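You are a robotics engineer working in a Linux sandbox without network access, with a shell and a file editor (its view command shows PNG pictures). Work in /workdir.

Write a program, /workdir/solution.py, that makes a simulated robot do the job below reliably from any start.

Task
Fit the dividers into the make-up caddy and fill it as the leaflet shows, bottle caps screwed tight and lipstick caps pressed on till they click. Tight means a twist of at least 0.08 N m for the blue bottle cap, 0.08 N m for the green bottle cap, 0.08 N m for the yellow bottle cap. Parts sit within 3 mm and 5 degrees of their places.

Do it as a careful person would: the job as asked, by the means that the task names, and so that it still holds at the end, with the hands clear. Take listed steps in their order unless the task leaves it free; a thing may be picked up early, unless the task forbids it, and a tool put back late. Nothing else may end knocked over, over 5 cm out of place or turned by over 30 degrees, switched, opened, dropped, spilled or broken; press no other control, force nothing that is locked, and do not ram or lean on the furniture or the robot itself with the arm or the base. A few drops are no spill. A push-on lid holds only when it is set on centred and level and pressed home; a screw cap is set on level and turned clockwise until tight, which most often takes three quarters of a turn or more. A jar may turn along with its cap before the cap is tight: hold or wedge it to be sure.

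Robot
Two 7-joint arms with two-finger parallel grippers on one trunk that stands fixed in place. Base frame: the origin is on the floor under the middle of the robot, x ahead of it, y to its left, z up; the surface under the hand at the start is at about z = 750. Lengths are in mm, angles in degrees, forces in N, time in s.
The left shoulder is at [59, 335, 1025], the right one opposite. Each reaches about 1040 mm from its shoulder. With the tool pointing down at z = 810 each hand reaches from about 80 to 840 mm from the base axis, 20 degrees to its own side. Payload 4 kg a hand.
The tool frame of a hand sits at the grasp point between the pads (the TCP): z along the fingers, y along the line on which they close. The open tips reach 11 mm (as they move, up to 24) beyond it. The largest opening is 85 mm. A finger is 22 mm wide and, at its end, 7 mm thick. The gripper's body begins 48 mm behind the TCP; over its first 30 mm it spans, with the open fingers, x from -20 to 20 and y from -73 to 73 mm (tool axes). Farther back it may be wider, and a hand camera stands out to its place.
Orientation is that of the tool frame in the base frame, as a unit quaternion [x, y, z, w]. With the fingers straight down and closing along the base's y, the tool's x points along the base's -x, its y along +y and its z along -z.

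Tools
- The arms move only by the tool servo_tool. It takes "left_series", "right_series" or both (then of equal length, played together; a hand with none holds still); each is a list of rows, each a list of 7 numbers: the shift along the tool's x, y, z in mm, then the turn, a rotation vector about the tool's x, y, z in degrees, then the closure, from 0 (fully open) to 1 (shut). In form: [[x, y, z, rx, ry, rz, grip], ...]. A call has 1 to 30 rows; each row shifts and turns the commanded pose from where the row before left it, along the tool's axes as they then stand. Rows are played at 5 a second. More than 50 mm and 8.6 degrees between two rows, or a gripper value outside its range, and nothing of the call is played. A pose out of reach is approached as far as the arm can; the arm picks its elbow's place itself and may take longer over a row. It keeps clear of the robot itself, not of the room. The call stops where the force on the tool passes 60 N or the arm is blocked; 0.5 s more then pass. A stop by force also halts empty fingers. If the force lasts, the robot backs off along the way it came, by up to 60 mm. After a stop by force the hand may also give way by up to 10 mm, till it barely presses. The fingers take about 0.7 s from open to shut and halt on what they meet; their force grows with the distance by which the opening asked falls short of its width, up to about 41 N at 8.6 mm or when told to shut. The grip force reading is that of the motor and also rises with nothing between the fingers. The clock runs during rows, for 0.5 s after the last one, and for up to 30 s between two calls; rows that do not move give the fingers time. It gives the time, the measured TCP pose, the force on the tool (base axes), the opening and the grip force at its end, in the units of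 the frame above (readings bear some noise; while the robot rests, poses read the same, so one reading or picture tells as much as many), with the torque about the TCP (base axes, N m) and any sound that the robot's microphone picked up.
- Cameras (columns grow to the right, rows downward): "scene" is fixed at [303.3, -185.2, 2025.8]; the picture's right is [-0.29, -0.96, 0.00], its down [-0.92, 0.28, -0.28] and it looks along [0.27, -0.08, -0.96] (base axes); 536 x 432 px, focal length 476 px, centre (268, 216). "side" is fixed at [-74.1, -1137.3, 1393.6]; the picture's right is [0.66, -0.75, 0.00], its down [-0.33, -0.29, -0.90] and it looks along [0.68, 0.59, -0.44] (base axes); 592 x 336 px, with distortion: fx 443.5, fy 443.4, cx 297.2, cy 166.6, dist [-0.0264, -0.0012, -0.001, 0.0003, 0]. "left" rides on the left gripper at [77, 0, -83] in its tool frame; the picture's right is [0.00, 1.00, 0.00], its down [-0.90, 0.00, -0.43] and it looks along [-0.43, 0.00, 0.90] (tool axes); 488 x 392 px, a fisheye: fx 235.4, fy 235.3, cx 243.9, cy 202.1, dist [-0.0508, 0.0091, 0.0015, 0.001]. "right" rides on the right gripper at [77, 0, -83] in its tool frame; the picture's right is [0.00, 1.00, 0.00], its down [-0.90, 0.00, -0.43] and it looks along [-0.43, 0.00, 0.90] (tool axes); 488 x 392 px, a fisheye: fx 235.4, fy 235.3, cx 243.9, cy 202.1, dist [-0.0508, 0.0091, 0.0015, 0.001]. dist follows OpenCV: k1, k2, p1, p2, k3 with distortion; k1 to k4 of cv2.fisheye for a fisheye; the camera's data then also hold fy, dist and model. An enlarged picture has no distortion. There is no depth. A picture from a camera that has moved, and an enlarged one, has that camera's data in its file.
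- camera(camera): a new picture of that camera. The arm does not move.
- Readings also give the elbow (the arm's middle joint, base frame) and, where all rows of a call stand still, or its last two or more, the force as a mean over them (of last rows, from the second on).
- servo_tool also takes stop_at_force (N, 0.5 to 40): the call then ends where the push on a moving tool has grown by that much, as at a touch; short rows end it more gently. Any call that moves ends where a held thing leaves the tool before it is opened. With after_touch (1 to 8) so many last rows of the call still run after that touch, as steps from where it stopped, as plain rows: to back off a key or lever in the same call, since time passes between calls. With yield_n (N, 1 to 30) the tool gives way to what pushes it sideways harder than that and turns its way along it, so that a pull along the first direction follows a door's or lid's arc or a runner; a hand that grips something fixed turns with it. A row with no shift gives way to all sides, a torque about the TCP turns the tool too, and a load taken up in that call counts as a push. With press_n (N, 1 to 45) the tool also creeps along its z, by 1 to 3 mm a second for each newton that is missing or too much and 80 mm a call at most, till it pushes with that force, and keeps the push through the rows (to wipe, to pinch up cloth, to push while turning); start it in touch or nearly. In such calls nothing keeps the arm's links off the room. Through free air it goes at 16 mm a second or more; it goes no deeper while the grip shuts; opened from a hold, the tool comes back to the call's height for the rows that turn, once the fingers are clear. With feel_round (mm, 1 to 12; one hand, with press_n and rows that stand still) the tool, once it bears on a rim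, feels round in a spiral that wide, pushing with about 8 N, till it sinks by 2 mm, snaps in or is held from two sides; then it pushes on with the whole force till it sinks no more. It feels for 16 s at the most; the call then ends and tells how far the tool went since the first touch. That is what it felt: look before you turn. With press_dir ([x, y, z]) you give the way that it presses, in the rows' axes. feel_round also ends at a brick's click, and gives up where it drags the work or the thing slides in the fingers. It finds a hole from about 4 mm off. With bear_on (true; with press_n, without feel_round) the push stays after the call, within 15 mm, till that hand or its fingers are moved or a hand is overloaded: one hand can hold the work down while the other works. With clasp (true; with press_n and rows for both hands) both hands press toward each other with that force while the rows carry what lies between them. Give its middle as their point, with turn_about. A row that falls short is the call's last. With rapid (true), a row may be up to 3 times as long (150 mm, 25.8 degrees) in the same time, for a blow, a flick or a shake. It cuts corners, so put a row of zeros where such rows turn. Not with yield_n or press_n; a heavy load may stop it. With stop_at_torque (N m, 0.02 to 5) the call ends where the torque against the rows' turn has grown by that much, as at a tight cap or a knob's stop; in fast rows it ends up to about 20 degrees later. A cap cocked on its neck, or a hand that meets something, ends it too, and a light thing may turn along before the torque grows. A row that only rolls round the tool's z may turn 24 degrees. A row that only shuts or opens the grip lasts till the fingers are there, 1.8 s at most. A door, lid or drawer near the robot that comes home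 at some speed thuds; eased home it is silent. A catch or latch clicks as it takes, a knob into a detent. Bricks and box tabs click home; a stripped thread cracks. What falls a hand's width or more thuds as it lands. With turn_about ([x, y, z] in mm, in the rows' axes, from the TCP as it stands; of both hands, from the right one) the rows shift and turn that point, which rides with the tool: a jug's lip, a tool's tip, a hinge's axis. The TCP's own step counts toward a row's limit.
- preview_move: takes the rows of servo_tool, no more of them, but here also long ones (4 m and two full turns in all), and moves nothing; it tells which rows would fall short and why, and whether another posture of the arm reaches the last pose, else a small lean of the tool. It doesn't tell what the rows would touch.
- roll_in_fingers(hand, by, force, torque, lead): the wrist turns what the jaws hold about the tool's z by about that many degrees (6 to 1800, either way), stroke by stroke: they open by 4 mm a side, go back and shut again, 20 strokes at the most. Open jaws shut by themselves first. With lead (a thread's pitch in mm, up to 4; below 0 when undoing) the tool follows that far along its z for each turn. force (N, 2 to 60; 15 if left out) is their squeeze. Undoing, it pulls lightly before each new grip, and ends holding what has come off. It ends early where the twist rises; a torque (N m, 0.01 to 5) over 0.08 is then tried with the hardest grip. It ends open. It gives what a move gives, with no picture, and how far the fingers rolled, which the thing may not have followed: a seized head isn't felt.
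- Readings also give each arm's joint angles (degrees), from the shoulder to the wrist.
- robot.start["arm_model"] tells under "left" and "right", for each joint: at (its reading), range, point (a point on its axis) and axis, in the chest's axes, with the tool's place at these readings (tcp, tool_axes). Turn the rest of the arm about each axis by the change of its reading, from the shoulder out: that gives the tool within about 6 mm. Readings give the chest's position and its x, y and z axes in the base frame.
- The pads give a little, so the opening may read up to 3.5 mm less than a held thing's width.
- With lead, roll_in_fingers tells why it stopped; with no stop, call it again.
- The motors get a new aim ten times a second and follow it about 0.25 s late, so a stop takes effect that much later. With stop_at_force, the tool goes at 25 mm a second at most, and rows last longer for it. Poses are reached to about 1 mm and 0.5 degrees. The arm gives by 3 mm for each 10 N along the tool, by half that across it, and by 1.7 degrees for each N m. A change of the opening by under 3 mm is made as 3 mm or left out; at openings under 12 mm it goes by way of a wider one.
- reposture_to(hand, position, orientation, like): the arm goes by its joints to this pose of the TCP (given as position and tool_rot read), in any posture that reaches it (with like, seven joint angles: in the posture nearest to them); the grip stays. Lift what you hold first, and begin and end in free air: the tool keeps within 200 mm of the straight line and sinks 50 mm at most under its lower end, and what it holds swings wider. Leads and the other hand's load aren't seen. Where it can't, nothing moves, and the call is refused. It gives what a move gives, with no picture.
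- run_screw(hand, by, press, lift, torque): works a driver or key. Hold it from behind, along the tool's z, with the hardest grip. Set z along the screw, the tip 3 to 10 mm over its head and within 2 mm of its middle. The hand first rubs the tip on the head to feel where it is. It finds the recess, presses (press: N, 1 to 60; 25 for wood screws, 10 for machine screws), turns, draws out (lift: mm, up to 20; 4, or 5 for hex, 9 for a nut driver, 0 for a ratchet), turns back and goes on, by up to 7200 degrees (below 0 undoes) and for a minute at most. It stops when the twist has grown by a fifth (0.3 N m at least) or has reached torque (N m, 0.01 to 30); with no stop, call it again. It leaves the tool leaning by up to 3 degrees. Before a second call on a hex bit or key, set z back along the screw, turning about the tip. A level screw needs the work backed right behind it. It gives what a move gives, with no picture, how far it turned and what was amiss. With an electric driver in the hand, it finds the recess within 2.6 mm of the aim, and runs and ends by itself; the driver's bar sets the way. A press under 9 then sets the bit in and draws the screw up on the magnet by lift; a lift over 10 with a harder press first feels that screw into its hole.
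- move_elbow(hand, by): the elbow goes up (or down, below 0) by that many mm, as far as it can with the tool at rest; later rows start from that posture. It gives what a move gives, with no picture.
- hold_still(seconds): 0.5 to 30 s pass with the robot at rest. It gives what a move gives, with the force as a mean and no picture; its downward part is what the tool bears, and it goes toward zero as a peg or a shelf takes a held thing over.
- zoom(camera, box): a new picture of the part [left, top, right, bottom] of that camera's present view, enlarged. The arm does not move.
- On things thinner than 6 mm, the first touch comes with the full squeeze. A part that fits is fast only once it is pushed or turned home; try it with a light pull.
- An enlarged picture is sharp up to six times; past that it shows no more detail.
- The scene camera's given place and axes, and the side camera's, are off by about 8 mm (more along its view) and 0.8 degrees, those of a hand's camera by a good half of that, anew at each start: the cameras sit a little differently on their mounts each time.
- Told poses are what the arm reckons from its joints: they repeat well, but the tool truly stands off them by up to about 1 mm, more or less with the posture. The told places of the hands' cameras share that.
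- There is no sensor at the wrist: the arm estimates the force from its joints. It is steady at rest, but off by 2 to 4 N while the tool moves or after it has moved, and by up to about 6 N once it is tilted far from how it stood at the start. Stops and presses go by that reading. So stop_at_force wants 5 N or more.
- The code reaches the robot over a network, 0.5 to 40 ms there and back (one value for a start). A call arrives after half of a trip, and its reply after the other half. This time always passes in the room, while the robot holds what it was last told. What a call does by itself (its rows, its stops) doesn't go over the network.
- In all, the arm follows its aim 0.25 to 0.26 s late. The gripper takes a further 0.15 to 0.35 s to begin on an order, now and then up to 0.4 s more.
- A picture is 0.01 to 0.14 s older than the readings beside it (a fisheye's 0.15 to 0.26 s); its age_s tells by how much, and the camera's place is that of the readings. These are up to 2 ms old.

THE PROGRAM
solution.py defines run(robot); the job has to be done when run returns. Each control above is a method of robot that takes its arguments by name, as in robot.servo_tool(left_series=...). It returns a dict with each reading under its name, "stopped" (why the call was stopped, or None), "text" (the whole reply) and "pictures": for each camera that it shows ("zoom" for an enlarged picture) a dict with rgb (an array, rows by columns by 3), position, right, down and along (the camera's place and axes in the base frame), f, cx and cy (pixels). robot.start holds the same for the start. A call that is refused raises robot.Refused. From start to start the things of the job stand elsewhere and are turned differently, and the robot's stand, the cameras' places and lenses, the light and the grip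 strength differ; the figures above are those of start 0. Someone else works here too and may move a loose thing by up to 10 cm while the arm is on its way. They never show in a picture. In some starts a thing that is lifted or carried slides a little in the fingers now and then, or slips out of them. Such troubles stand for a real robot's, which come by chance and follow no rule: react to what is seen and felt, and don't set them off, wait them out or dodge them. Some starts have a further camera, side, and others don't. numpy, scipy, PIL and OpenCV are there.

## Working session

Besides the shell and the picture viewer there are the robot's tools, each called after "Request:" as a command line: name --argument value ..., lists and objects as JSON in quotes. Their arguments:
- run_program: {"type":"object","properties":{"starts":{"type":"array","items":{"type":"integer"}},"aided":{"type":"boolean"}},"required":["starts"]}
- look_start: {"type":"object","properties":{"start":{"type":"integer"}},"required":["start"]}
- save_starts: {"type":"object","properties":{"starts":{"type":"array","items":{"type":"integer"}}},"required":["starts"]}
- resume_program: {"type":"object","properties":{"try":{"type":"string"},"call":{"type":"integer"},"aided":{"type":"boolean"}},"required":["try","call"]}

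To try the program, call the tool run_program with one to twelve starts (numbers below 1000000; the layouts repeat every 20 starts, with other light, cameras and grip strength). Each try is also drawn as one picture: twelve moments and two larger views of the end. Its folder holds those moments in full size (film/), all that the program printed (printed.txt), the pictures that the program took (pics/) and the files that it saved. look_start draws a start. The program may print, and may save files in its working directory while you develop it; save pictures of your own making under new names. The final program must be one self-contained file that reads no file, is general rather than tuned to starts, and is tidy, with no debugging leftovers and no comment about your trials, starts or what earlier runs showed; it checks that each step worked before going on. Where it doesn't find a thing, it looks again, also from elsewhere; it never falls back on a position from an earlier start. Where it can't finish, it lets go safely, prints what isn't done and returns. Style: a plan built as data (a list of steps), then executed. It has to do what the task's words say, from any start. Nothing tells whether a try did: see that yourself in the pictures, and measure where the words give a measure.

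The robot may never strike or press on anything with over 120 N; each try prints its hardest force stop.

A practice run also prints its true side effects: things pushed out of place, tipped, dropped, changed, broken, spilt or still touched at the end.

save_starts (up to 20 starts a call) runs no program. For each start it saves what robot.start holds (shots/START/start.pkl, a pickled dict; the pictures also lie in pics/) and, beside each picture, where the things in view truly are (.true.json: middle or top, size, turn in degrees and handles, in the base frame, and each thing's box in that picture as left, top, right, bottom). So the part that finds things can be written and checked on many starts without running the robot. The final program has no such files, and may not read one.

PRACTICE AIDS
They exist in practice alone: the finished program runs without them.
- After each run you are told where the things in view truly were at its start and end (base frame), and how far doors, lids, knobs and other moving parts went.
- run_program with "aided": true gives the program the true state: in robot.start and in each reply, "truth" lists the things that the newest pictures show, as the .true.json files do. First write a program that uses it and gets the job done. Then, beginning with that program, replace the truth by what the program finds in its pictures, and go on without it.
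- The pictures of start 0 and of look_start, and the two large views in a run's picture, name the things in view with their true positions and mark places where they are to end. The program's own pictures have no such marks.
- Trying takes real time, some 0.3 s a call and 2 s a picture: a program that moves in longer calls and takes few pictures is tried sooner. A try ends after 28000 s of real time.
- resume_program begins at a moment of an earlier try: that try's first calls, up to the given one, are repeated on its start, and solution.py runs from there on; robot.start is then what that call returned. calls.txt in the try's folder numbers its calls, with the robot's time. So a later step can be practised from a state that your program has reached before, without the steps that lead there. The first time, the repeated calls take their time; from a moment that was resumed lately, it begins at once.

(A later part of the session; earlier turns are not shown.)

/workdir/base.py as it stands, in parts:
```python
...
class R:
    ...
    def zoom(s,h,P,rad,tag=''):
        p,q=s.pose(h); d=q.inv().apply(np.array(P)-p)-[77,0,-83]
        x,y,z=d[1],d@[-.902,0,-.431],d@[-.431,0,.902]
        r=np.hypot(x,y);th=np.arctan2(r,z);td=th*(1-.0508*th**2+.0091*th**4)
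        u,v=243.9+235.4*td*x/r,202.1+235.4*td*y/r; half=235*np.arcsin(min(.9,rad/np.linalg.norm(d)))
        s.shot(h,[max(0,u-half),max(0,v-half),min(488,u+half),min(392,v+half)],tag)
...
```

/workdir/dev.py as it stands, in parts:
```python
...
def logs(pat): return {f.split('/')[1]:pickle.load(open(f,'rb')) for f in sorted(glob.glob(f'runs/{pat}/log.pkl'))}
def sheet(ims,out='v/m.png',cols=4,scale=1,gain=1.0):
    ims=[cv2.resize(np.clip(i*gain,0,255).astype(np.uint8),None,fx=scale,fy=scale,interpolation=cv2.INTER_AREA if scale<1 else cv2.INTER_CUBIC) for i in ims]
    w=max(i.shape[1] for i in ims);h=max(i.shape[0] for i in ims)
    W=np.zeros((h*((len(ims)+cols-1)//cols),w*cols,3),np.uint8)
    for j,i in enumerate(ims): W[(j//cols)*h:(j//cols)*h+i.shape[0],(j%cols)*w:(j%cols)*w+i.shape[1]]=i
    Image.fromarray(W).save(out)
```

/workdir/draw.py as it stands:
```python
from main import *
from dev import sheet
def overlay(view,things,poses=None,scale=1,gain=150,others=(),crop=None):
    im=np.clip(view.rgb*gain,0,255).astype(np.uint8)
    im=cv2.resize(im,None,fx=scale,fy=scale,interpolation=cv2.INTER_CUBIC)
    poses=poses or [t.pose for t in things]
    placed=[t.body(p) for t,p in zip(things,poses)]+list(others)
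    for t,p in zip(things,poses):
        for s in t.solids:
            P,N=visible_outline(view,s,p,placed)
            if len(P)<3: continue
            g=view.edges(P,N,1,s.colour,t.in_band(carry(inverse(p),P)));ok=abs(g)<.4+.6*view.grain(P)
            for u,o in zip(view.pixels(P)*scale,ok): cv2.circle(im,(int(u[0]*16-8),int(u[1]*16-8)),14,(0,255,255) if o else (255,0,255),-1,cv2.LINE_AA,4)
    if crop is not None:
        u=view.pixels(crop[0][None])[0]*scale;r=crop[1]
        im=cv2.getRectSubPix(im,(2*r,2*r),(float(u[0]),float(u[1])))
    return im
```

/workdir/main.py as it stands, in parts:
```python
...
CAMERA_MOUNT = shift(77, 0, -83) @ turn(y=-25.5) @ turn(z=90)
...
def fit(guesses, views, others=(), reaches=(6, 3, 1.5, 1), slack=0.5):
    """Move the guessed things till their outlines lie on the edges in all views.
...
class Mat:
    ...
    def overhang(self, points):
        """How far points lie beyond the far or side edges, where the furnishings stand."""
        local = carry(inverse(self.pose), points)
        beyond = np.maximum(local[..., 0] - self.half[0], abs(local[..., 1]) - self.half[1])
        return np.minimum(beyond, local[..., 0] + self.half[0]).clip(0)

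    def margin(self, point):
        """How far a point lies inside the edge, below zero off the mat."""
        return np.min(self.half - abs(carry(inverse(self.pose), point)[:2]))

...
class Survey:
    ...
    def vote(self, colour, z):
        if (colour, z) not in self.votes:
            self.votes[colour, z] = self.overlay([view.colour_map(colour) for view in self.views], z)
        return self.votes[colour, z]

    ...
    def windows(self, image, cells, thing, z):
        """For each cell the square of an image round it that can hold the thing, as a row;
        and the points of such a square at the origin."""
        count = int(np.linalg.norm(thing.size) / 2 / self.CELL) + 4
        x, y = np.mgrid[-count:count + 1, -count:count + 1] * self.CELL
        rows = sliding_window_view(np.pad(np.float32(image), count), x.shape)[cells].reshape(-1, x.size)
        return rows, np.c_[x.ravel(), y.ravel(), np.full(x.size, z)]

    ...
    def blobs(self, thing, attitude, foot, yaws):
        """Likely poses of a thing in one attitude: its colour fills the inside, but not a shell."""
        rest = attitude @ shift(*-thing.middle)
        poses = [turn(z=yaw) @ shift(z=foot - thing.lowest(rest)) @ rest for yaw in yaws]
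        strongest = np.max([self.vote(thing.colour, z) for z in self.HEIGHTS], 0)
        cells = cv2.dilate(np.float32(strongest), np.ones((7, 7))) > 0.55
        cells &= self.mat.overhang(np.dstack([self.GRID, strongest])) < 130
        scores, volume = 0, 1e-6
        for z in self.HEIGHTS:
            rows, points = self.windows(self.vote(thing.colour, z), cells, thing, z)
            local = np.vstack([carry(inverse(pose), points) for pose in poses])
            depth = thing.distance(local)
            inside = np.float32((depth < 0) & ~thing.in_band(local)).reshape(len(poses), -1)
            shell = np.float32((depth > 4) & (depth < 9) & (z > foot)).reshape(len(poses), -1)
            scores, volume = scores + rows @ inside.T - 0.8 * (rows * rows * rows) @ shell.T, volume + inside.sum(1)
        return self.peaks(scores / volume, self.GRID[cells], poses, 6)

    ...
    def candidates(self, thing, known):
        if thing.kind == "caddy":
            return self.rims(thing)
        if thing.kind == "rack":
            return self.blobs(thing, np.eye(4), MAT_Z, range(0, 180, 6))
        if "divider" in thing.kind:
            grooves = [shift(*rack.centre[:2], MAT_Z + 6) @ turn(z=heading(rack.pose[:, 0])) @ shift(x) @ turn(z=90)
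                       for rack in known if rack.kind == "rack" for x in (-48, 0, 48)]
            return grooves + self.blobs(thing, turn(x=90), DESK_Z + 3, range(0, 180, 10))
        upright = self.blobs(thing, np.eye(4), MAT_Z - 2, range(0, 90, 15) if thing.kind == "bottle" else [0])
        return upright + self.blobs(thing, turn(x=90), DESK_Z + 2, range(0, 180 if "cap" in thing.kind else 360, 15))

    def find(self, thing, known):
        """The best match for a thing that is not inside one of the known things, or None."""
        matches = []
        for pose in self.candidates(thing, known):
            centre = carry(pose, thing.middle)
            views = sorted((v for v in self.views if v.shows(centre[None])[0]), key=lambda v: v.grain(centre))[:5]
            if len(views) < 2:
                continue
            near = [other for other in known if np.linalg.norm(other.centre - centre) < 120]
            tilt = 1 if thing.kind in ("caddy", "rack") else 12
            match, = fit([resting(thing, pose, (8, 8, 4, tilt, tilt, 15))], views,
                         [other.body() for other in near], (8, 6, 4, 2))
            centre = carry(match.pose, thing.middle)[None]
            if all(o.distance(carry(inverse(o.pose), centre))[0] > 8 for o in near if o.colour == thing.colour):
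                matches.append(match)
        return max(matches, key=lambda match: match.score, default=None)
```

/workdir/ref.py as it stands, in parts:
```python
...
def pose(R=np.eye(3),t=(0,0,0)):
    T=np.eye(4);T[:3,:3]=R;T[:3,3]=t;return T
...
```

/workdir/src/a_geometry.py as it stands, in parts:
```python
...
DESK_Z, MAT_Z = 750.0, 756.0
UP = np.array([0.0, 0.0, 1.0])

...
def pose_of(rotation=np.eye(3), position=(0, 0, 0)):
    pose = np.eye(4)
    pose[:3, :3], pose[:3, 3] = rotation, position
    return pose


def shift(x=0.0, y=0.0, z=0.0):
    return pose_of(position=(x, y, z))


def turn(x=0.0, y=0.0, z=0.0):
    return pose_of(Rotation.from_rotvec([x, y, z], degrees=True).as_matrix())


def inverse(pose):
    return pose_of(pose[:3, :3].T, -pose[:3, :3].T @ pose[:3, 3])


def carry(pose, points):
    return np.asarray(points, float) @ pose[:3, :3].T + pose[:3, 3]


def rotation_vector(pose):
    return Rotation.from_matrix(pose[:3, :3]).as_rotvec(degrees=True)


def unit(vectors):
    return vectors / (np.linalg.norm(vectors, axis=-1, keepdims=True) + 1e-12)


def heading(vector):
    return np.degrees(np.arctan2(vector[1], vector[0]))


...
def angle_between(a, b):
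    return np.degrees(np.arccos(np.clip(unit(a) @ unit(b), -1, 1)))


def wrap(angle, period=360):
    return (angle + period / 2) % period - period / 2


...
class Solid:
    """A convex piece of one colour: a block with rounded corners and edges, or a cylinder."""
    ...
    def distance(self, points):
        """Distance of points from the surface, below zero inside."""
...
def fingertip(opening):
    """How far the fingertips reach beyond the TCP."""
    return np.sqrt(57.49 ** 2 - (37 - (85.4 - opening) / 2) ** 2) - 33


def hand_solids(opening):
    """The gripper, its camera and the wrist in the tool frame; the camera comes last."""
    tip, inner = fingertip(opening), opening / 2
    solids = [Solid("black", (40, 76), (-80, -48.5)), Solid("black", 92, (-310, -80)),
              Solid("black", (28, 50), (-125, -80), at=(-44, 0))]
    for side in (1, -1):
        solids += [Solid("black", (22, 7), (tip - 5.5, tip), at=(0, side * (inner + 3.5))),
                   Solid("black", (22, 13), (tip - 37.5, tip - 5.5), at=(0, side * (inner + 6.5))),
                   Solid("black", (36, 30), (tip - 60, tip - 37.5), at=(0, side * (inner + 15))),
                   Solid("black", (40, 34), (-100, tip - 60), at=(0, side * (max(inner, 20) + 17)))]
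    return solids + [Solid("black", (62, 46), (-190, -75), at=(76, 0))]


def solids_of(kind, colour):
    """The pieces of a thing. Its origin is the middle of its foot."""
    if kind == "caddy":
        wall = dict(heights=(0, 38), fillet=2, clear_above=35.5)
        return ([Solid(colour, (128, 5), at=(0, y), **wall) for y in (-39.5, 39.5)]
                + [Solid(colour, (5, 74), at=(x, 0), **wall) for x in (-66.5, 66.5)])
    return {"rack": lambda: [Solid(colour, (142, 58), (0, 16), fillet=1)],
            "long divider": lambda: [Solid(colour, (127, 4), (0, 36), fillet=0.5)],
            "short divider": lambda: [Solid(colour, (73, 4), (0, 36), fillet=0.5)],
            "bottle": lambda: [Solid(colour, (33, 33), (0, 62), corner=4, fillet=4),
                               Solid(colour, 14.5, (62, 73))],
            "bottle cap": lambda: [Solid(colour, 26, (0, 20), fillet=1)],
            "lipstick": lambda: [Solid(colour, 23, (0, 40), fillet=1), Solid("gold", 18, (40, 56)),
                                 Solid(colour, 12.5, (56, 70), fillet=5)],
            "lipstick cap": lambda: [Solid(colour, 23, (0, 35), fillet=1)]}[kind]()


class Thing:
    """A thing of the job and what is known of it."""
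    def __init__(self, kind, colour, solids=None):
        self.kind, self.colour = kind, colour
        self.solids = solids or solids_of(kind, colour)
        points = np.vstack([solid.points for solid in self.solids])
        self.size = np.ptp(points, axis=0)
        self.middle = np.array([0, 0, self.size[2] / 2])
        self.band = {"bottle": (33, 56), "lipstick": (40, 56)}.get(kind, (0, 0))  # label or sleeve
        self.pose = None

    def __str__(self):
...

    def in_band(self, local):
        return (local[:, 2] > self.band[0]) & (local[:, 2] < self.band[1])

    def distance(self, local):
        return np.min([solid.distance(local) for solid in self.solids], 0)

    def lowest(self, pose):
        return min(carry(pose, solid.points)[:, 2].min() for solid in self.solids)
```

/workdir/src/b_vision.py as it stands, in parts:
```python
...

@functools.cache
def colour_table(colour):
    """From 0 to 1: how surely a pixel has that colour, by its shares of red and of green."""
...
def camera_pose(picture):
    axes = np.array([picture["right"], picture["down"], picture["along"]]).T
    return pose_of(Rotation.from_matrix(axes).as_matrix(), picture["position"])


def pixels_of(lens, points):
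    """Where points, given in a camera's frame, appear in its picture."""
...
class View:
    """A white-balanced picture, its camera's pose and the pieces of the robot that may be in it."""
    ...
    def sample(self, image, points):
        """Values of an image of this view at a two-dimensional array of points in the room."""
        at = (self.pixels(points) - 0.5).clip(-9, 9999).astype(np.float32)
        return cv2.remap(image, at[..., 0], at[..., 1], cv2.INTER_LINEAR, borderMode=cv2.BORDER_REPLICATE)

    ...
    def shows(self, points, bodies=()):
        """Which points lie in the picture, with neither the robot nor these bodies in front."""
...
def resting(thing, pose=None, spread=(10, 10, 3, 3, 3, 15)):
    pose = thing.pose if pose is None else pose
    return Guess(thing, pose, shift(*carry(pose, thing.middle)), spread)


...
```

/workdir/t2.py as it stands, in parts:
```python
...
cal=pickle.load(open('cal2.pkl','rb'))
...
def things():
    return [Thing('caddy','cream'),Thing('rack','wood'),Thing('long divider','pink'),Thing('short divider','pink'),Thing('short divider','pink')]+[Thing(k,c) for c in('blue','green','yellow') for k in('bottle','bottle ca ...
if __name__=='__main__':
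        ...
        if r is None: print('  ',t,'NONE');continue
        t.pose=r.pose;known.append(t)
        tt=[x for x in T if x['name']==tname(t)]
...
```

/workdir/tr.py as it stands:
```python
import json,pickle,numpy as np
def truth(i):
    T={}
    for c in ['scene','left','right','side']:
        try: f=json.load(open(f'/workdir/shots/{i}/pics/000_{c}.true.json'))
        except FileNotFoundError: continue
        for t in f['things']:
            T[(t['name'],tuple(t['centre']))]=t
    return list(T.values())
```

```bash
cd /workdir && python3 - <<'E'
s=open('src/a_geometry.py').read()
s=s.replace('''            "long divider": lambda''','''            "full rack": lambda: solids_of("rack", colour) + [
                Solid("pink", (4, 73), (6, 42), at=(x, 0)) for x in GROOVES],
            "long divider": lambda''')
s=s.replace("UP = np.array","GROOVES = (-48, 0, 48)  # along the rack\nUP = np.array")
open('src/a_geometry.py','w').write(s)
s=open('src/c_search.py').read()
s=s.replace('''            rows, points = self.windows(self.vote(thing.colour, z), cells, thing, z)
''','''            votes = sum(self.vote(colour, z) for colour in {solid.colour for solid in thing.solids})
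            rows, points = self.windows(votes, cells, thing, z)
''')
s=s.replace('''        if thing.kind == "rack":''','''        if thing.kind == "full rack":''').replace('("caddy", "rack")','("caddy", "full rack")').replace("for x in (-48, 0, 48)","for x in GROOVES")
s=s.replace("(depth < 0) & ~thing.in_band(local)","(depth < 0) & ~thing.labelled(local)")
s=s.replace('''        strongest = np.max([self.vote(thing.colour, z) for z in self.HEIGHTS], 0)
        cells = cv2.dilate(np.float32(strongest), np.ones((7, 7))) > 0.55
''','''        strongest = np.max([self.vote(thing.solids[-1].colour, z) for z in self.HEIGHTS], 0)
        cells = cv2.dilate(np.float32(strongest), np.ones((7, 7))) > 0.55
''')
open('src/c_search.py','w').write(s)
s=open('src/a_geometry.py').read()
s=s.replace('''        self.band = {"bottle": (33, 56), "lipstick": (40, 56)}.get(kind, (0, 0))  # label or sleeve
''','')
s=s.replace('''    def in_band(self, local):
        return (local[:, 2] > self.band[0]) & (local[:, 2] < self.band[1])
''','''    def labelled(self, local):
        """Which points, in its own frame, lie at the height of its white labels."""
        return (abs(local[:, 2] - 45) < 11) & (self.kind == "bottle")
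''')
open('src/a_geometry.py','w').write(s)
E
sed -i 's/in_band/labelled/' src/b_vision.py draw.py; sed -i "s/Thing('rack','wood')/Thing('full rack','wood')/; s/t.pose=r.pose;known.append(t)/t=Thing('rack','wood') if 'rack' in t.kind else t;t.pose=r.pose;known.append(t)/" t2.py
cat src/[a-z]_*.py > main.py; export OMP_NUM_THREADS=1 OPENBLAS_NUM_THREADS=1; (python3 t2.py 11 15 2 10 12 > v/a.txt 2>&1 &  python3 t2.py 13 21 5 7 8 > v/b.txt 2>&1; wait); cat v/a.txt v/b.txt | grep -v 'mat \['
cat > t4.py <<'E'
from t2 import *
for k,L in logs('009_start2').items():
    for c in L:
        h=c['hand'];r=c['read'];m=1 if h=='left' else -1
        if c['tag'] in('fingerfull',): continue
        T=pose_of(Rotation.from_quat(r[h+'_tool_rot']).as_matrix(),r[h+'_position']);sh=np.array([59,335*m,1025.]);W=T[:3,3]-309*T[:3,2];E=np.array(r[h+'_elbow'])
        ax=unit(W-sh);up=unit(UP-ax*ax[2]);side=np.cross(up,ax);e=E-sh
        sw=np.degrees(np.arctan2(e@side*m,e@up));fa=unit(W-E);n=unit(np.cross(fa,T[:3,2]))
        print(h[0],c['tag'][:4],T[:3,3].round(),'d',round(np.linalg.norm(W-sh)),'sw',round(sw),'j6',round(angle_between(fa,T[:3,2])),'j7',round(np.degrees(np.arctan2(n@T[:3,0],n@T[:3,1]))),np.round(r[h+'_joint angles']).astype(int))
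E
python3 t4.py
```

```text
   wood rack 0.76 [674.  222.3 764.3] 756.3
  time 29.7
   wood rack 0.73 [705.9 156.9 763.4] 755.4
   green bottle 0.51 [ -3.3 -26.2   0.9] tilt 88.7 90 yaw 2.9
  time 27.2
   wood rack 0.71 [695.8 235.2 763.2] 755.2
  time 28.8
   wood rack 0.66 [668.8 313.7 764. ] 756.0
  time 26.0
   wood rack 0.76 [720.6 262.2 763.3] 755.3
  time 24.6
   wood rack 0.74 [686.6 195.  763. ] 755.0
  time 23.5
   wood rack 0.74 [688.9 270.8 763.2] 755.2
  time 24.7
   wood rack 0.79 [699.  105.5 763.3] 755.3
   red lipstick cap 0.44 [ 1.9 -1.5 -0. ] tilt 6.0 0 yaw 0
  time 27.1
   wood rack 0.69 [758.6 271.5 763.3] 755.3
  time 28.9
   wood rack 0.76 [742.  194.8 763.1] 755.1
  time 22.6
l surv [500. 300. 960.] d 381 sw 8 j6 28 j7 -28 [-24  12 -34 119  22  28 154]
r surv [ 500. -300.  960.] d 380 sw 28 j6 40 j7 54 [-50  24 -72 119  52  39 127]
l surv [500. 100. 960.] d 445 sw 12 j6 42 j7 -70 [ 14  21 -30 107  41  42 112]
l surv [600. 110. 960.] d 565 sw -4 j6 53 j7 154 [ 31  32   9  82   2  53 -24]
l surv [600. 310. 960.] d 517 sw -3 j6 47 j7 179 [ 7 26  7 92 -3 48  1]
l fing [370. 100. 810.] d 317 sw 31 j6 7 j7 -76 [-22  45 -45 131 -31   7 110]
l fing [370. 100. 810.] d 317 sw 31 j6 7 j7 -76 [-22  45 -45 131 -31   7 110]
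l fing [370. 100. 810.] d 317 sw 31 j6 7 j7 -76 [-22  45 -45 131 -31   7 110]
l mat [581.   3. 860.] d 634 sw 15 j6 68 j7 -48 [ 25  52 -17  62  15  68 133]
l mat [548.  30. 860.] d 594 sw -2 j6 61 j7 -126 [34 45  4 74 -3 61 55]
l mat [548.  30. 879.] d 525 sw 9 j6 42 j7 -104 [ 12  39 -13  90 -21  42  78]
l mat [521.  -3. 860.] d 591 sw -22 j6 63 j7 154 [ 52  47  31  76 -24  64 -24]
l mat [551.  -1. 850.] d 689 sw -20 j6 94 j7 155 [ 36  63  24  43 -30  95 -24]
l mat [554. -30. 860.] d 632 sw -38 j6 74 j7 70 [  56   56   47   64  -39   75 -109]
r surv [ 500. -100.  960.] d 445 sw 29 j6 55 j7 83 [ -4  30 -59 106  58  54  98]
r surv [ 600. -110.  961.] d 563 sw 9 j6 55 j7 -142 [ 16  33 -15  81  18  55 -37]
r surv [ 600. -310.  960.] d 517 sw 9 j6 48 j7 -166 [-10  27 -18  92  12  48 -12]
r fing [ 370. -100.  810.] d 318 sw 37 j6 7 j7 125 [-26  48 -51 130  14   7  65]
r fing [ 370. -100.  810.] d 318 sw 37 j6 7 j7 125 [-26  48 -51 130  14   7  65]
r fing [ 370. -100.  810.] d 318 sw 37 j6 7 j7 125 [-26  48 -51 130  14   7  65]
r mat [581.  -3. 860.] d 635 sw 41 j6 76 j7 62 [ 13  59 -47  61  41  75 119]
r mat [548. -29. 860.] d 596 sw 23 j6 65 j7 144 [ 17  49 -29  73  24  64  37]
r mat [548. -29. 880.] d 526 sw 32 j6 41 j7 131 [ -6  46 -44  89  14  41  51]
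r mat [521.   4. 860.] d 590 sw 2 j6 60 j7 -137 [ 35  45  -1  75   1  60 -42]
r mat [551.   1. 850.] d 689 sw 7 j6 91 j7 -144 [ 26  62  -6  42  -6  92 -34]
r mat [553.  30. 860.] d 630 sw -15 j6 67 j7 -58 [  45   50   20   65  -17   67 -121]
l desk [381. -30. 854.] d 505 sw -33 j6 58 j7 75 [  79   43   52   97  -39   59 -104]
l desk [351.  -0. 854.] d 465 sw -15 j6 47 j7 149 [ 68  33  28 105 -20  48 -29]
l desk [380.  30. 854.] d 464 sw -1 j6 45 j7 -132 [ 45  31   3 104  -2  45  50]
l desk [411.   1. 854.] d 505 sw 13 j6 51 j7 -58 [ 30  37 -20  95  15  51 124]
r desk [380.  30. 855.] d 505 sw -12 j6 50 j7 -54 [  62   36   21   96  -16   51 -124]
r desk [350.   0. 855.] d 465 sw 3 j6 45 j7 -128 [ 46  31  -3 104   2  45 -51]
r desk [380. -30. 856.] d 464 sw 17 j6 48 j7 154 [ 25  34 -27 103  21  48  28]
r desk [410.   1. 855.] d 505 sw 35 j6 60 j7 78 [ 14  46 -50  94  40  59 103]
```

```bash
cd /workdir && cat > t4.py <<'E'
from t2 import *
from draw import *
np.set_printoptions(precision=2)
def view2(k,c,lam):
    m,w=cal[k,c['hand']];tool=camera_pose(c)@inverse(CAMERA_MOUNT);d=np.array(c['read'][c['hand']+'_position'])-tool[:3,3]
    tool[:3,3]+=lam*d
    return View(c,tool@m,w,[(hand_solids(c['read'][c['hand']+'_grip_width'])[:-1],tool)]),d
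t=Thing('caddy','cream');ims=[]
for k,L in {**logs('009*'),**logs('011*')}.items():
    D=[c for c in L if c['tag']=='desk']
    if len(D)<8: continue
    out=[]
    for lam in (0,1):
        X=[]
        for c in D:
            v,d=view2(k,c,lam)
            m,=fit([resting(t,shift(380,0,750)@turn(z=90),(5,5,.01,.01,.01,3))],[v],(),(4,2,1))
            X.append([*m.pose[:2,3],heading(m.pose[:3,0]),m.score])
            if lam==0 and len(ims)<4 and k in('009_start2',) and len(X)%2: ims.append(overlay(v,[t],[m.pose],scale=1.5))
        X=np.array(X);out+=[X[:4,:3].std(0),X[4:,:3].std(0),X[:4,:3].mean(0)-X[4:,:3].mean(0),'|']
    print(k,*out,X[:,3].min().round(2))
print(X);print(np.array([view2(k,c,0)[1] for c in D]))
sheet(ims,cols=2,scale=.7)
E
python3 t4.py
```

```text
009_start11 [0.5  0.46 0.04] [0.54 0.32 0.04] [-0.46  2.79  0.16] | [0.3  0.25 0.04] [0.47 0.39 0.04] [0.23 1.09 0.15] | 0.85
009_start15 [0.42 0.48 0.1 ] [0.26 0.53 0.12] [-1.16  0.99 -0.01] | [0.51 0.15 0.05] [0.34 0.33 0.12] [-0.15 -0.4  -0.09] | 0.85
009_start2 [0.27 0.19 0.02] [0.47 0.24 0.13] [1.12 0.97 0.05] | [0.25 0.28 0.02] [0.6  0.29 0.12] [ 1.25 -0.45  0.06] | 0.74
011_start10 [0.13 0.17 0.03] [0.23 0.26 0.02] [-0.15 -1.39 -0.1 ] | [0.1  0.24 0.03] [0.17 0.04 0.03] [-0.08  0.22 -0.09] | 0.93
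011_start12 [0.35 0.31 0.07] [0.33 0.45 0.09] [ 0.31  0.84 -0.04] | [0.24 0.32 0.13] [0.24 0.36 0.11] [-0.37  0.97 -0.02] | 0.77
011_start13 [0.48 0.25 0.15] [0.3  0.19 0.15] [-1.31  1.2  -0.09] | [0.59 0.64 0.02] [0.3  0.15 0.05] [-0.08  0.98 -0.07] | 0.79
011_start21 [0.09 0.16 0.02] [0.12 0.27 0.04] [-0.75  0.29  0.01] | [0.16 0.11 0.02] [0.06 0.23 0.05] [0.47 0.22 0.02] | 0.87
011_start5 [0.23 0.26 0.1 ] [0.21 0.19 0.04] [ 0.73 -1.35  0.14] | [0.04 0.17 0.13] [0.11 0.23 0.03] [-0.16 -0.46  0.15] | 0.9
011_start7 [0.9  0.25 0.04] [0.18 0.24 0.02] [ 0.18  1.47 -0.15] | [0.92 0.27 0.09] [0.16 0.17 0.02] [-0.01 -0.53 -0.08] | 0.69
011_start8 [0.4  0.38 0.08] [0.65 0.13 0.01] [-1.2  -0.79  0.13] | [0.43 0.2  0.03] [0.71 0.18 0.05] [-0.15  0.21  0.11] | 0.94
[[378.2   -0.51  90.     0.95]
 [378.76  -0.66  89.99   0.95]
 [378.15  -0.62  89.94   0.97]
 [377.55  -0.16  90.01   0.94]
 [378.53  -0.95  89.8    0.97]
 [379.18  -0.76  89.86   0.95]
 [378.34  -0.63  89.9    0.94]
 [377.2   -0.44  89.95   0.96]]
[[ 0.41 -0.18 -0.76]
 [ 0.59 -0.14 -0.68]
 [ 0.44  0.33 -0.65]
 [ 0.51 -0.07 -0.82]
 [-0.51 -0.9   0.46]
 [-0.5  -0.85  0.  ]
 [-0.54 -1.05  0.16]
 [-0.7  -0.78  0.17]]
```

View /workdir/v/m.png

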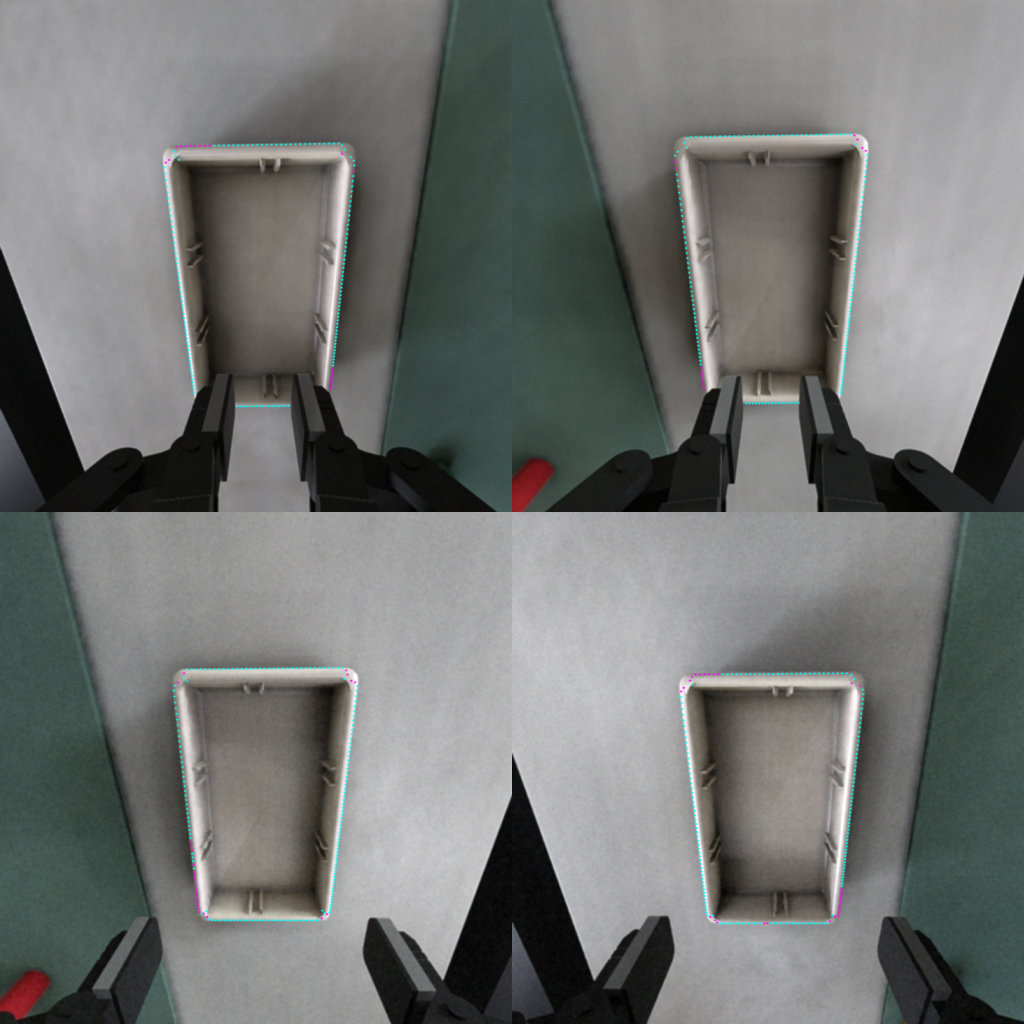

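```bash
cd /workdir && cat >> src/b_vision.py <<'E'


def right_way_round(thing, views, others):
    """Of the poses that share a thing's outline, the one whose ribs or slots show; None if unclear."""
    across = np.linspace(-4.5, 4.5, 25)
    if thing.kind == "caddy":
        lines = [[(x, y - 7, z) for y in across] for x in (-62.5, 62.5) for z in (12, 18, 24, 30)]
    elif thing.kind == "short divider":
        lines = [[(x - 5, 0, z) for x in across] for z in (13.5, 15, 16.5)]
    else:
        lines = [[(x + slot, 0, z) for x in across] for slot in (-22, 22) for z in (24, 28, 32)]
    flips = [np.eye(4)] + [turn(z=180)] * (thing.kind != "long divider")
    if thing.tilt > 45:
        flips += [flip @ shift(*thing.middle) @ turn(x=180) @ shift(*-thing.middle) for flip in flips]
    contrasts = []
    for flip in flips:
        points, seen = carry(thing.pose @ flip, lines), []
        for view in views:
            clear = view.shows(points.reshape(-1, 3), others).reshape(points.shape[:2]).all(1)
            light = np.log(view.sample(view.rgb, points)[..., 0] + 0.05)
            seen += list((light - np.linspace(light[:, 0], light[:, -1], len(across)).T).std(1)[clear])
        contrasts.append(np.mean(seen) if seen else np.nan)
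    ranked = np.sort([0.01] + contrasts)
    return thing.pose @ flips[np.argmax(contrasts)] if ranked[-1] > 1.6 * ranked[-2] else None
E
cat > src/d_arm.py <<'E'


# ------------------------------------------------------------------ the arms

class Fault(Exception):
    """Something went wrong that another try may mend."""


DOWN = turn(y=180)  # fingers down, camera on the robot's side
CLEAR_Z = 848.0  # whatever stays above this height passes over all the things


def tool_pose(position, yaw, lean=0.0):
    """Fingers down and turned by yaw, then leant so that they point towards the camera's side."""
    return shift(*position) @ turn(z=yaw) @ DOWN @ turn(y=lean)


def yaw_and_lean(pose):
    """Split a tool's orientation into a turn about the vertical and a level rotation vector."""
    lean = unit(np.cross(-UP, pose[:3, 2])) * angle_between(-UP, pose[:3, 2])
    return heading(-(turn(*-lean) @ pose)[:3, 0]), lean


class Arm:
    """One arm with its gripper and camera."""

    UPPER, FORE, WRIST = 420.8, 314.4, 309.0
    SPAN = 85.2

    def __init__(self, robot, name):
        self.robot, self.name = robot, name
        self.side = 1 if name == "left" else -1
        start = robot.start
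        chest = pose_of(np.transpose(start["chest axes"]), start["chest position"])
        self.shoulder = carry(chest, start["arm_model"][name]["point"][1])
        self.lens = start["pictures"][name]
        self.mount, self.white = CAMERA_MOUNT, (1, 1, 1)
        self.closure, self.held, self.hold = 0.0, None, None
        self.note(start)

    def note(self, reply):
        """Take over the readings of a reply."""
        self.reply, self.settled = reply, False
        rotation = Rotation.from_quat(reply[self.name + "_tool_rot"]).as_matrix()
        self.pose = pose_of(rotation, reply[self.name + "_position"])
        self.opening = max(reply[self.name + "_grip_width"], 0)
        if self.held:
            self.held.pose = self.pose @ self.hold

    # what the arm can reach

    def twist(self, pose):
        """Roughly the last joint's angle: zero with the camera facing away from the shoulder."""
        return wrap(yaw_and_lean(pose)[0] - heading(pose[:3, 3] - self.shoulder) - 180)

    def strain(self, pose):
        """How awkward a pose is for this arm; infinite out of reach."""
        wrist = pose[:3, 3] - self.WRIST * pose[:3, 2]
        span = np.linalg.norm(wrist - self.shoulder)
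        if not 310 < span < 722 or wrist[0] < 200:
            return np.inf
        along = (wrist - self.shoulder) / span
        slope = np.arccos((span ** 2 + self.FORE ** 2 - self.UPPER ** 2) / (2 * span * self.FORE))
        forearm = along * np.cos(slope) - unit(UP - along * along[2]) * np.sin(slope)
        bend, twist = angle_between(forearm, pose[:3, 2]), abs(self.twist(pose))
        if bend > 104 or twist > 162:
            return np.inf
        return max(span - 690, 0) / 30 + max(twist - 110, 0) / 50 + max(20 - bend, 0) / 10

    def raised(self, pose, opening, load=None):
        """That pose, lifted till the hand and its load (a thing and its hold) clear everything."""
        lowest = min(carry(pose, solid.points)[:, 2].min() for solid in hand_solids(round(opening)))
        if load:
            lowest = min(lowest, load[0].lowest(pose @ load[1]))
        return shift(z=max(CLEAR_Z - lowest, 0)) @ pose

    # moving

    def play(self, poses, **options):
        """Pass through these poses, one a row. Returns why the robot stopped early, or None."""
        rows = [[*step[:3, 3].tolist(), *rotation_vector(step).tolist(), self.closure]
                for step in (inverse(a) @ b for a, b in zip([self.pose] + poses, poses))]
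        for k in range(0, len(rows), 30):
            self.note(self.robot.servo_tool(**{self.name + "_series": rows[k:k + 30]}, **options))
            if self.reply["stopped"]:
                return self.reply["stopped"]
        return None

    def way(self, start, goal, pace):
        """Poses along a straight way, with the yaw changing the way round that the wrist allows."""
        (yaw, lean), (goal_yaw, goal_lean) = yaw_and_lean(start), yaw_and_lean(goal)
        twist = self.twist(start)
        if abs(twist) > 150:
            twist += 360 * round((-self.side * self.reply[self.name + "_joint angles"][6] - twist) / 360)
        swing = wrap(goal_yaw - yaw)
        if abs(swing) > 15:
            sweep = heading(goal[:3, 3] - self.shoulder) - heading(start[:3, 3] - self.shoulder)
            swing = self.twist(goal) - twist + sweep
        step = goal[:3, 3] - start[:3, 3]
        count = max(np.linalg.norm(step) / pace, (abs(swing) + np.linalg.norm(goal_lean - lean)) / 8.2, 1)
        return [shift(*start[:3, 3] + share * step) @ turn(*lean + share * (goal_lean - lean))
                @ turn(z=yaw + share * swing) @ DOWN for share in np.linspace(0, 1, int(np.ceil(count)) + 1)[1:]]

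    def follow(self, poses):
        """Move through free air and make sure of arriving."""
        stopped = self.play(poses + poses[-1:])
        error = inverse(poses[-1]) @ self.pose
        if stopped or np.linalg.norm(error[:3, 3]) > 8 or np.linalg.norm(rotation_vector(error)) > 4:
            raise Fault(f"the {self.name} arm did not arrive ({stopped or 'out of reach'})")

    def move(self, goal, pace=25):
        self.follow(self.way(self.pose, goal, pace))

    def travel(self, goal):
        """Go up, across above all things, and down to the goal."""
        load = (self.held, self.hold) if self.held else None
        pace = 30 if load else 40
        start, end = (self.raised(pose, self.opening, load) for pose in (self.pose, goal))
        poses = [self.raised(pose, self.opening, load) for pose in self.way(start, end, pace)]
        if start[2, 3] > self.pose[2, 3] + 1:
            poses = self.way(self.pose, start, 20) + [start] + poses
        if end[2, 3] > goal[2, 3] + 1:
            poses += [end] + self.way(end, goal, 20)
        self.follow(poses)

    def feel(self, goal, pace, force):
        """Move straight towards the goal till something pushes back. Returns whether it did."""
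        return bool(self.play(self.way(self.pose, goal, pace), stop_at_force=force))

    def grip(self, opening):
        self.closure = float(np.clip(1 - opening / self.SPAN, 0, 1))
        self.play([self.pose])

    def let_go(self, opening):
        self.held = None
        self.grip(opening)

    # looking

    def picture(self, box=None):
        if not self.settled:
            self.note(self.robot.hold_still(seconds=0.5))
        self.settled = True
        if box is None:
            picture = self.robot.camera(camera=self.name)["pictures"][self.name]
        else:
            picture = self.robot.zoom(camera=self.name, box=[int(edge) for edge in box])["pictures"]["zoom"]
        self.pose[:3, :3] = (camera_pose(picture) @ inverse(CAMERA_MOUNT))[:3, :3]
        return picture

    def look(self, points=None):
        """A wide view, or a close-up that holds these points."""
        box = None
        if points is not None:
            at = pixels_of(self.lens, carry(inverse(self.pose @ self.mount), points))
            half = np.clip(np.ptp(at, axis=0).max() / 2 + 14, 42, 190)
            middle = np.clip((at.min(0) + at.max(0)) / 2, half, np.array(self.lens["rgb"].shape[1::-1]) - half)
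            box = np.r_[middle - half, middle + half]
        picture = self.picture(box)
        hand = hand_solids(round(self.opening))[:-1], self.pose.copy()
        return View(picture, self.pose @ self.mount, self.white, [hand])
E
cat > src/e_grasp.py <<'E'


# ------------------------------------------------------------------ choosing how to take and put

# A spot of the thing that comes between the pads, its width there, and the ways the pads may face.
Grip = namedtuple("Grip", "spot width yaws")
ANY_WAY, SQUARE_ON = range(0, 360, 15), range(0, 360, 90)
WORKING_GRIPS = {
    "caddy": [Grip((0, y, 24), 5, (0, 180)) for y in (-39.5, 39.5)]
    + [Grip((x, 14, 24), 5, (90, 270)) for x in (-66.5, 66.5)],
    "long divider": [Grip((0, 0, 27), 4, (0, 180))],
    "short divider": [Grip((13, 0, 27), 4, (0, 180))],
    "bottle": [Grip((0, 0, 50), 33, SQUARE_ON)],
    "bottle cap": [Grip((0, 0, 13), 26, ANY_WAY)],
    "lipstick": [Grip((0, 0, 50), 18, ANY_WAY)],
    "lipstick cap": [Grip((0, 0, 23), 23, ANY_WAY)]}
MOVING_GRIPS = {
    "bottle": [Grip((0, 0, z), 33, SQUARE_ON) for z in (42, 25)],
    "bottle cap": [Grip((0, 0, z), 26, ANY_WAY) for z in (12, 16)],
    "lipstick": [Grip((0, 0, 29), 23, ANY_WAY)],
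    "lipstick cap": [Grip((0, 0, z), 23, ANY_WAY) for z in (20, 25)]}
PAD_INSET = 8.0  # from the fingertips back to the gripped spot
FINGER_GAP = 6.0  # between each pad and the thing on the way in and out

# The arm, the tool's pose in the thing's frame, the width between the pads, the thing's new pose.
Transfer = namedtuple("Transfer", "arm grasp width goal")


def clearance(tool, opening, obstacles, mat):
    """The least distance of the hand in that pose from the desk and from the obstacles' points."""
    solids = hand_solids(round(opening))
    near = carry(inverse(tool), obstacles)
    near = near[np.linalg.norm(near - (0, 0, -45), axis=1) < 135]
    corners = carry(tool, np.vstack([solid.points for solid in solids]))
    lowest = corners[np.argmin(corners[:, 2])]
    floor = lowest[2] - (MAT_Z if mat.margin(lowest) > -15 else DESK_Z)
    return min([floor + 2] + [solid.distance(near).min(initial=99) for solid in solids])


def choose_transfer(arms, thing, grips, leans, goals, obstacles, mat, liking=lambda arm, tool: 0):
    """The easiest way to take a thing and to put it at one of the goals; None if there is none.

    Leans are turns of the hand about its closing line, away from straight along the thing."""
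    options = []
    for arm, grip, lean in itertools.product(arms, grips, leans):
        for yaw in grip.yaws:
            grasp = tool_pose(grip.spot, yaw, lean) @ shift(z=PAD_INSET - fingertip(grip.width))
            take, load = thing.pose @ grasp, (thing, inverse(grasp))
            cost = arm.strain(take) + angle_between(take[:3, 2], -UP) / 8
            if cost < np.inf and take[2, 2] < -0.3:
                cost += arm.strain(arm.raised(take, grip.width, load))
                reach_out = carry(take, [(105, 0, -80), (0, 60, -60), (0, -60, -60), (0, 0, -200)])
                cost += np.sum(mat.overhang(reach_out).max() - mat.overhang(thing.centre)).clip(0) / 40
                cost += np.linalg.norm(thing.centre - arm.shoulder) / 100
                if cost < np.inf:
                    options.append((cost, Transfer(arm, grasp, grip.width, None)))

    def crowding(tool, width):
        gap = clearance(tool, width + 2 * FINGER_GAP, obstacles, mat)
        return np.inf if gap < 1 else max(7 - gap, 0)

    best, known = (np.inf, None), {}
    for cost, (arm, grasp, width, _) in sorted(options, key=lambda option: option[0]):
        if cost > best[0]:
            break
        cost += crowding(thing.pose @ grasp, width)
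        for goal in goals if cost < best[0] else ():
            put = goal @ grasp
            key = arm.name, (put.round(1) + 0.0).tobytes()
            if key not in known:
                known[key] = arm.strain(put) + arm.strain(arm.raised(put, width, (thing, inverse(grasp))))
                if known[key] < np.inf:
                    known[key] += crowding(put, width) + liking(arm, put)
            if cost + known[key] < best[0]:
                best = cost + known[key], Transfer(arm, grasp, width, goal)
    return best[1]
E
python3 - <<'E'
s=open('/workdir/src/a_geometry.py').read()
s=s.replace("def hand_solids(opening):","@functools.cache\ndef hand_solids(opening):")
s=s.replace('''        self.pose = None
''','''        self.corners = np.array(list(itertools.product(*zip(points.min(0), points.max(0)))))
        self.pose = None
        self.base, self.place = None, None  # once it is fitted: to what, and where in that thing's frame
''')
s=s.replace('''    def lowest(self, pose):''','''    @functools.cached_property
    def skin(self):
        """Points all over its surface, in its own frame."""
        axes = [np.linspace(a, b, int((b - a) / 2.5) + 2) for a, b in zip(self.corners[0], self.corners[-1])]
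        points = np.stack(np.meshgrid(*axes), -1).reshape(-1, 3)
        return points[abs(self.distance(points) + 1) < 1.5]

    def lowest(self, pose):''')
open('/workdir/src/a_geometry.py','w').write(s)
E
python3 - <<'E'
import pickle
s=pickle.load(open('/workdir/shots/0/start.pkl','rb'));print([k for k in s])
E
```

```text
['stopped', 'text', 'time', 'left_position', 'left_tool_rot', 'left_ft_force', 'left_moment', 'left_grip_width', 'left_grasp_force', 'left_joint angles', 'left_elbow', 'right_position', 'right_tool_rot', 'right_ft_force', 'right_moment', 'right_grip_width', 'right_grasp_force', 'right_joint angles', 'right_elbow', 'chest position', 'chest axes', 'pictures', 'arm_model']
```

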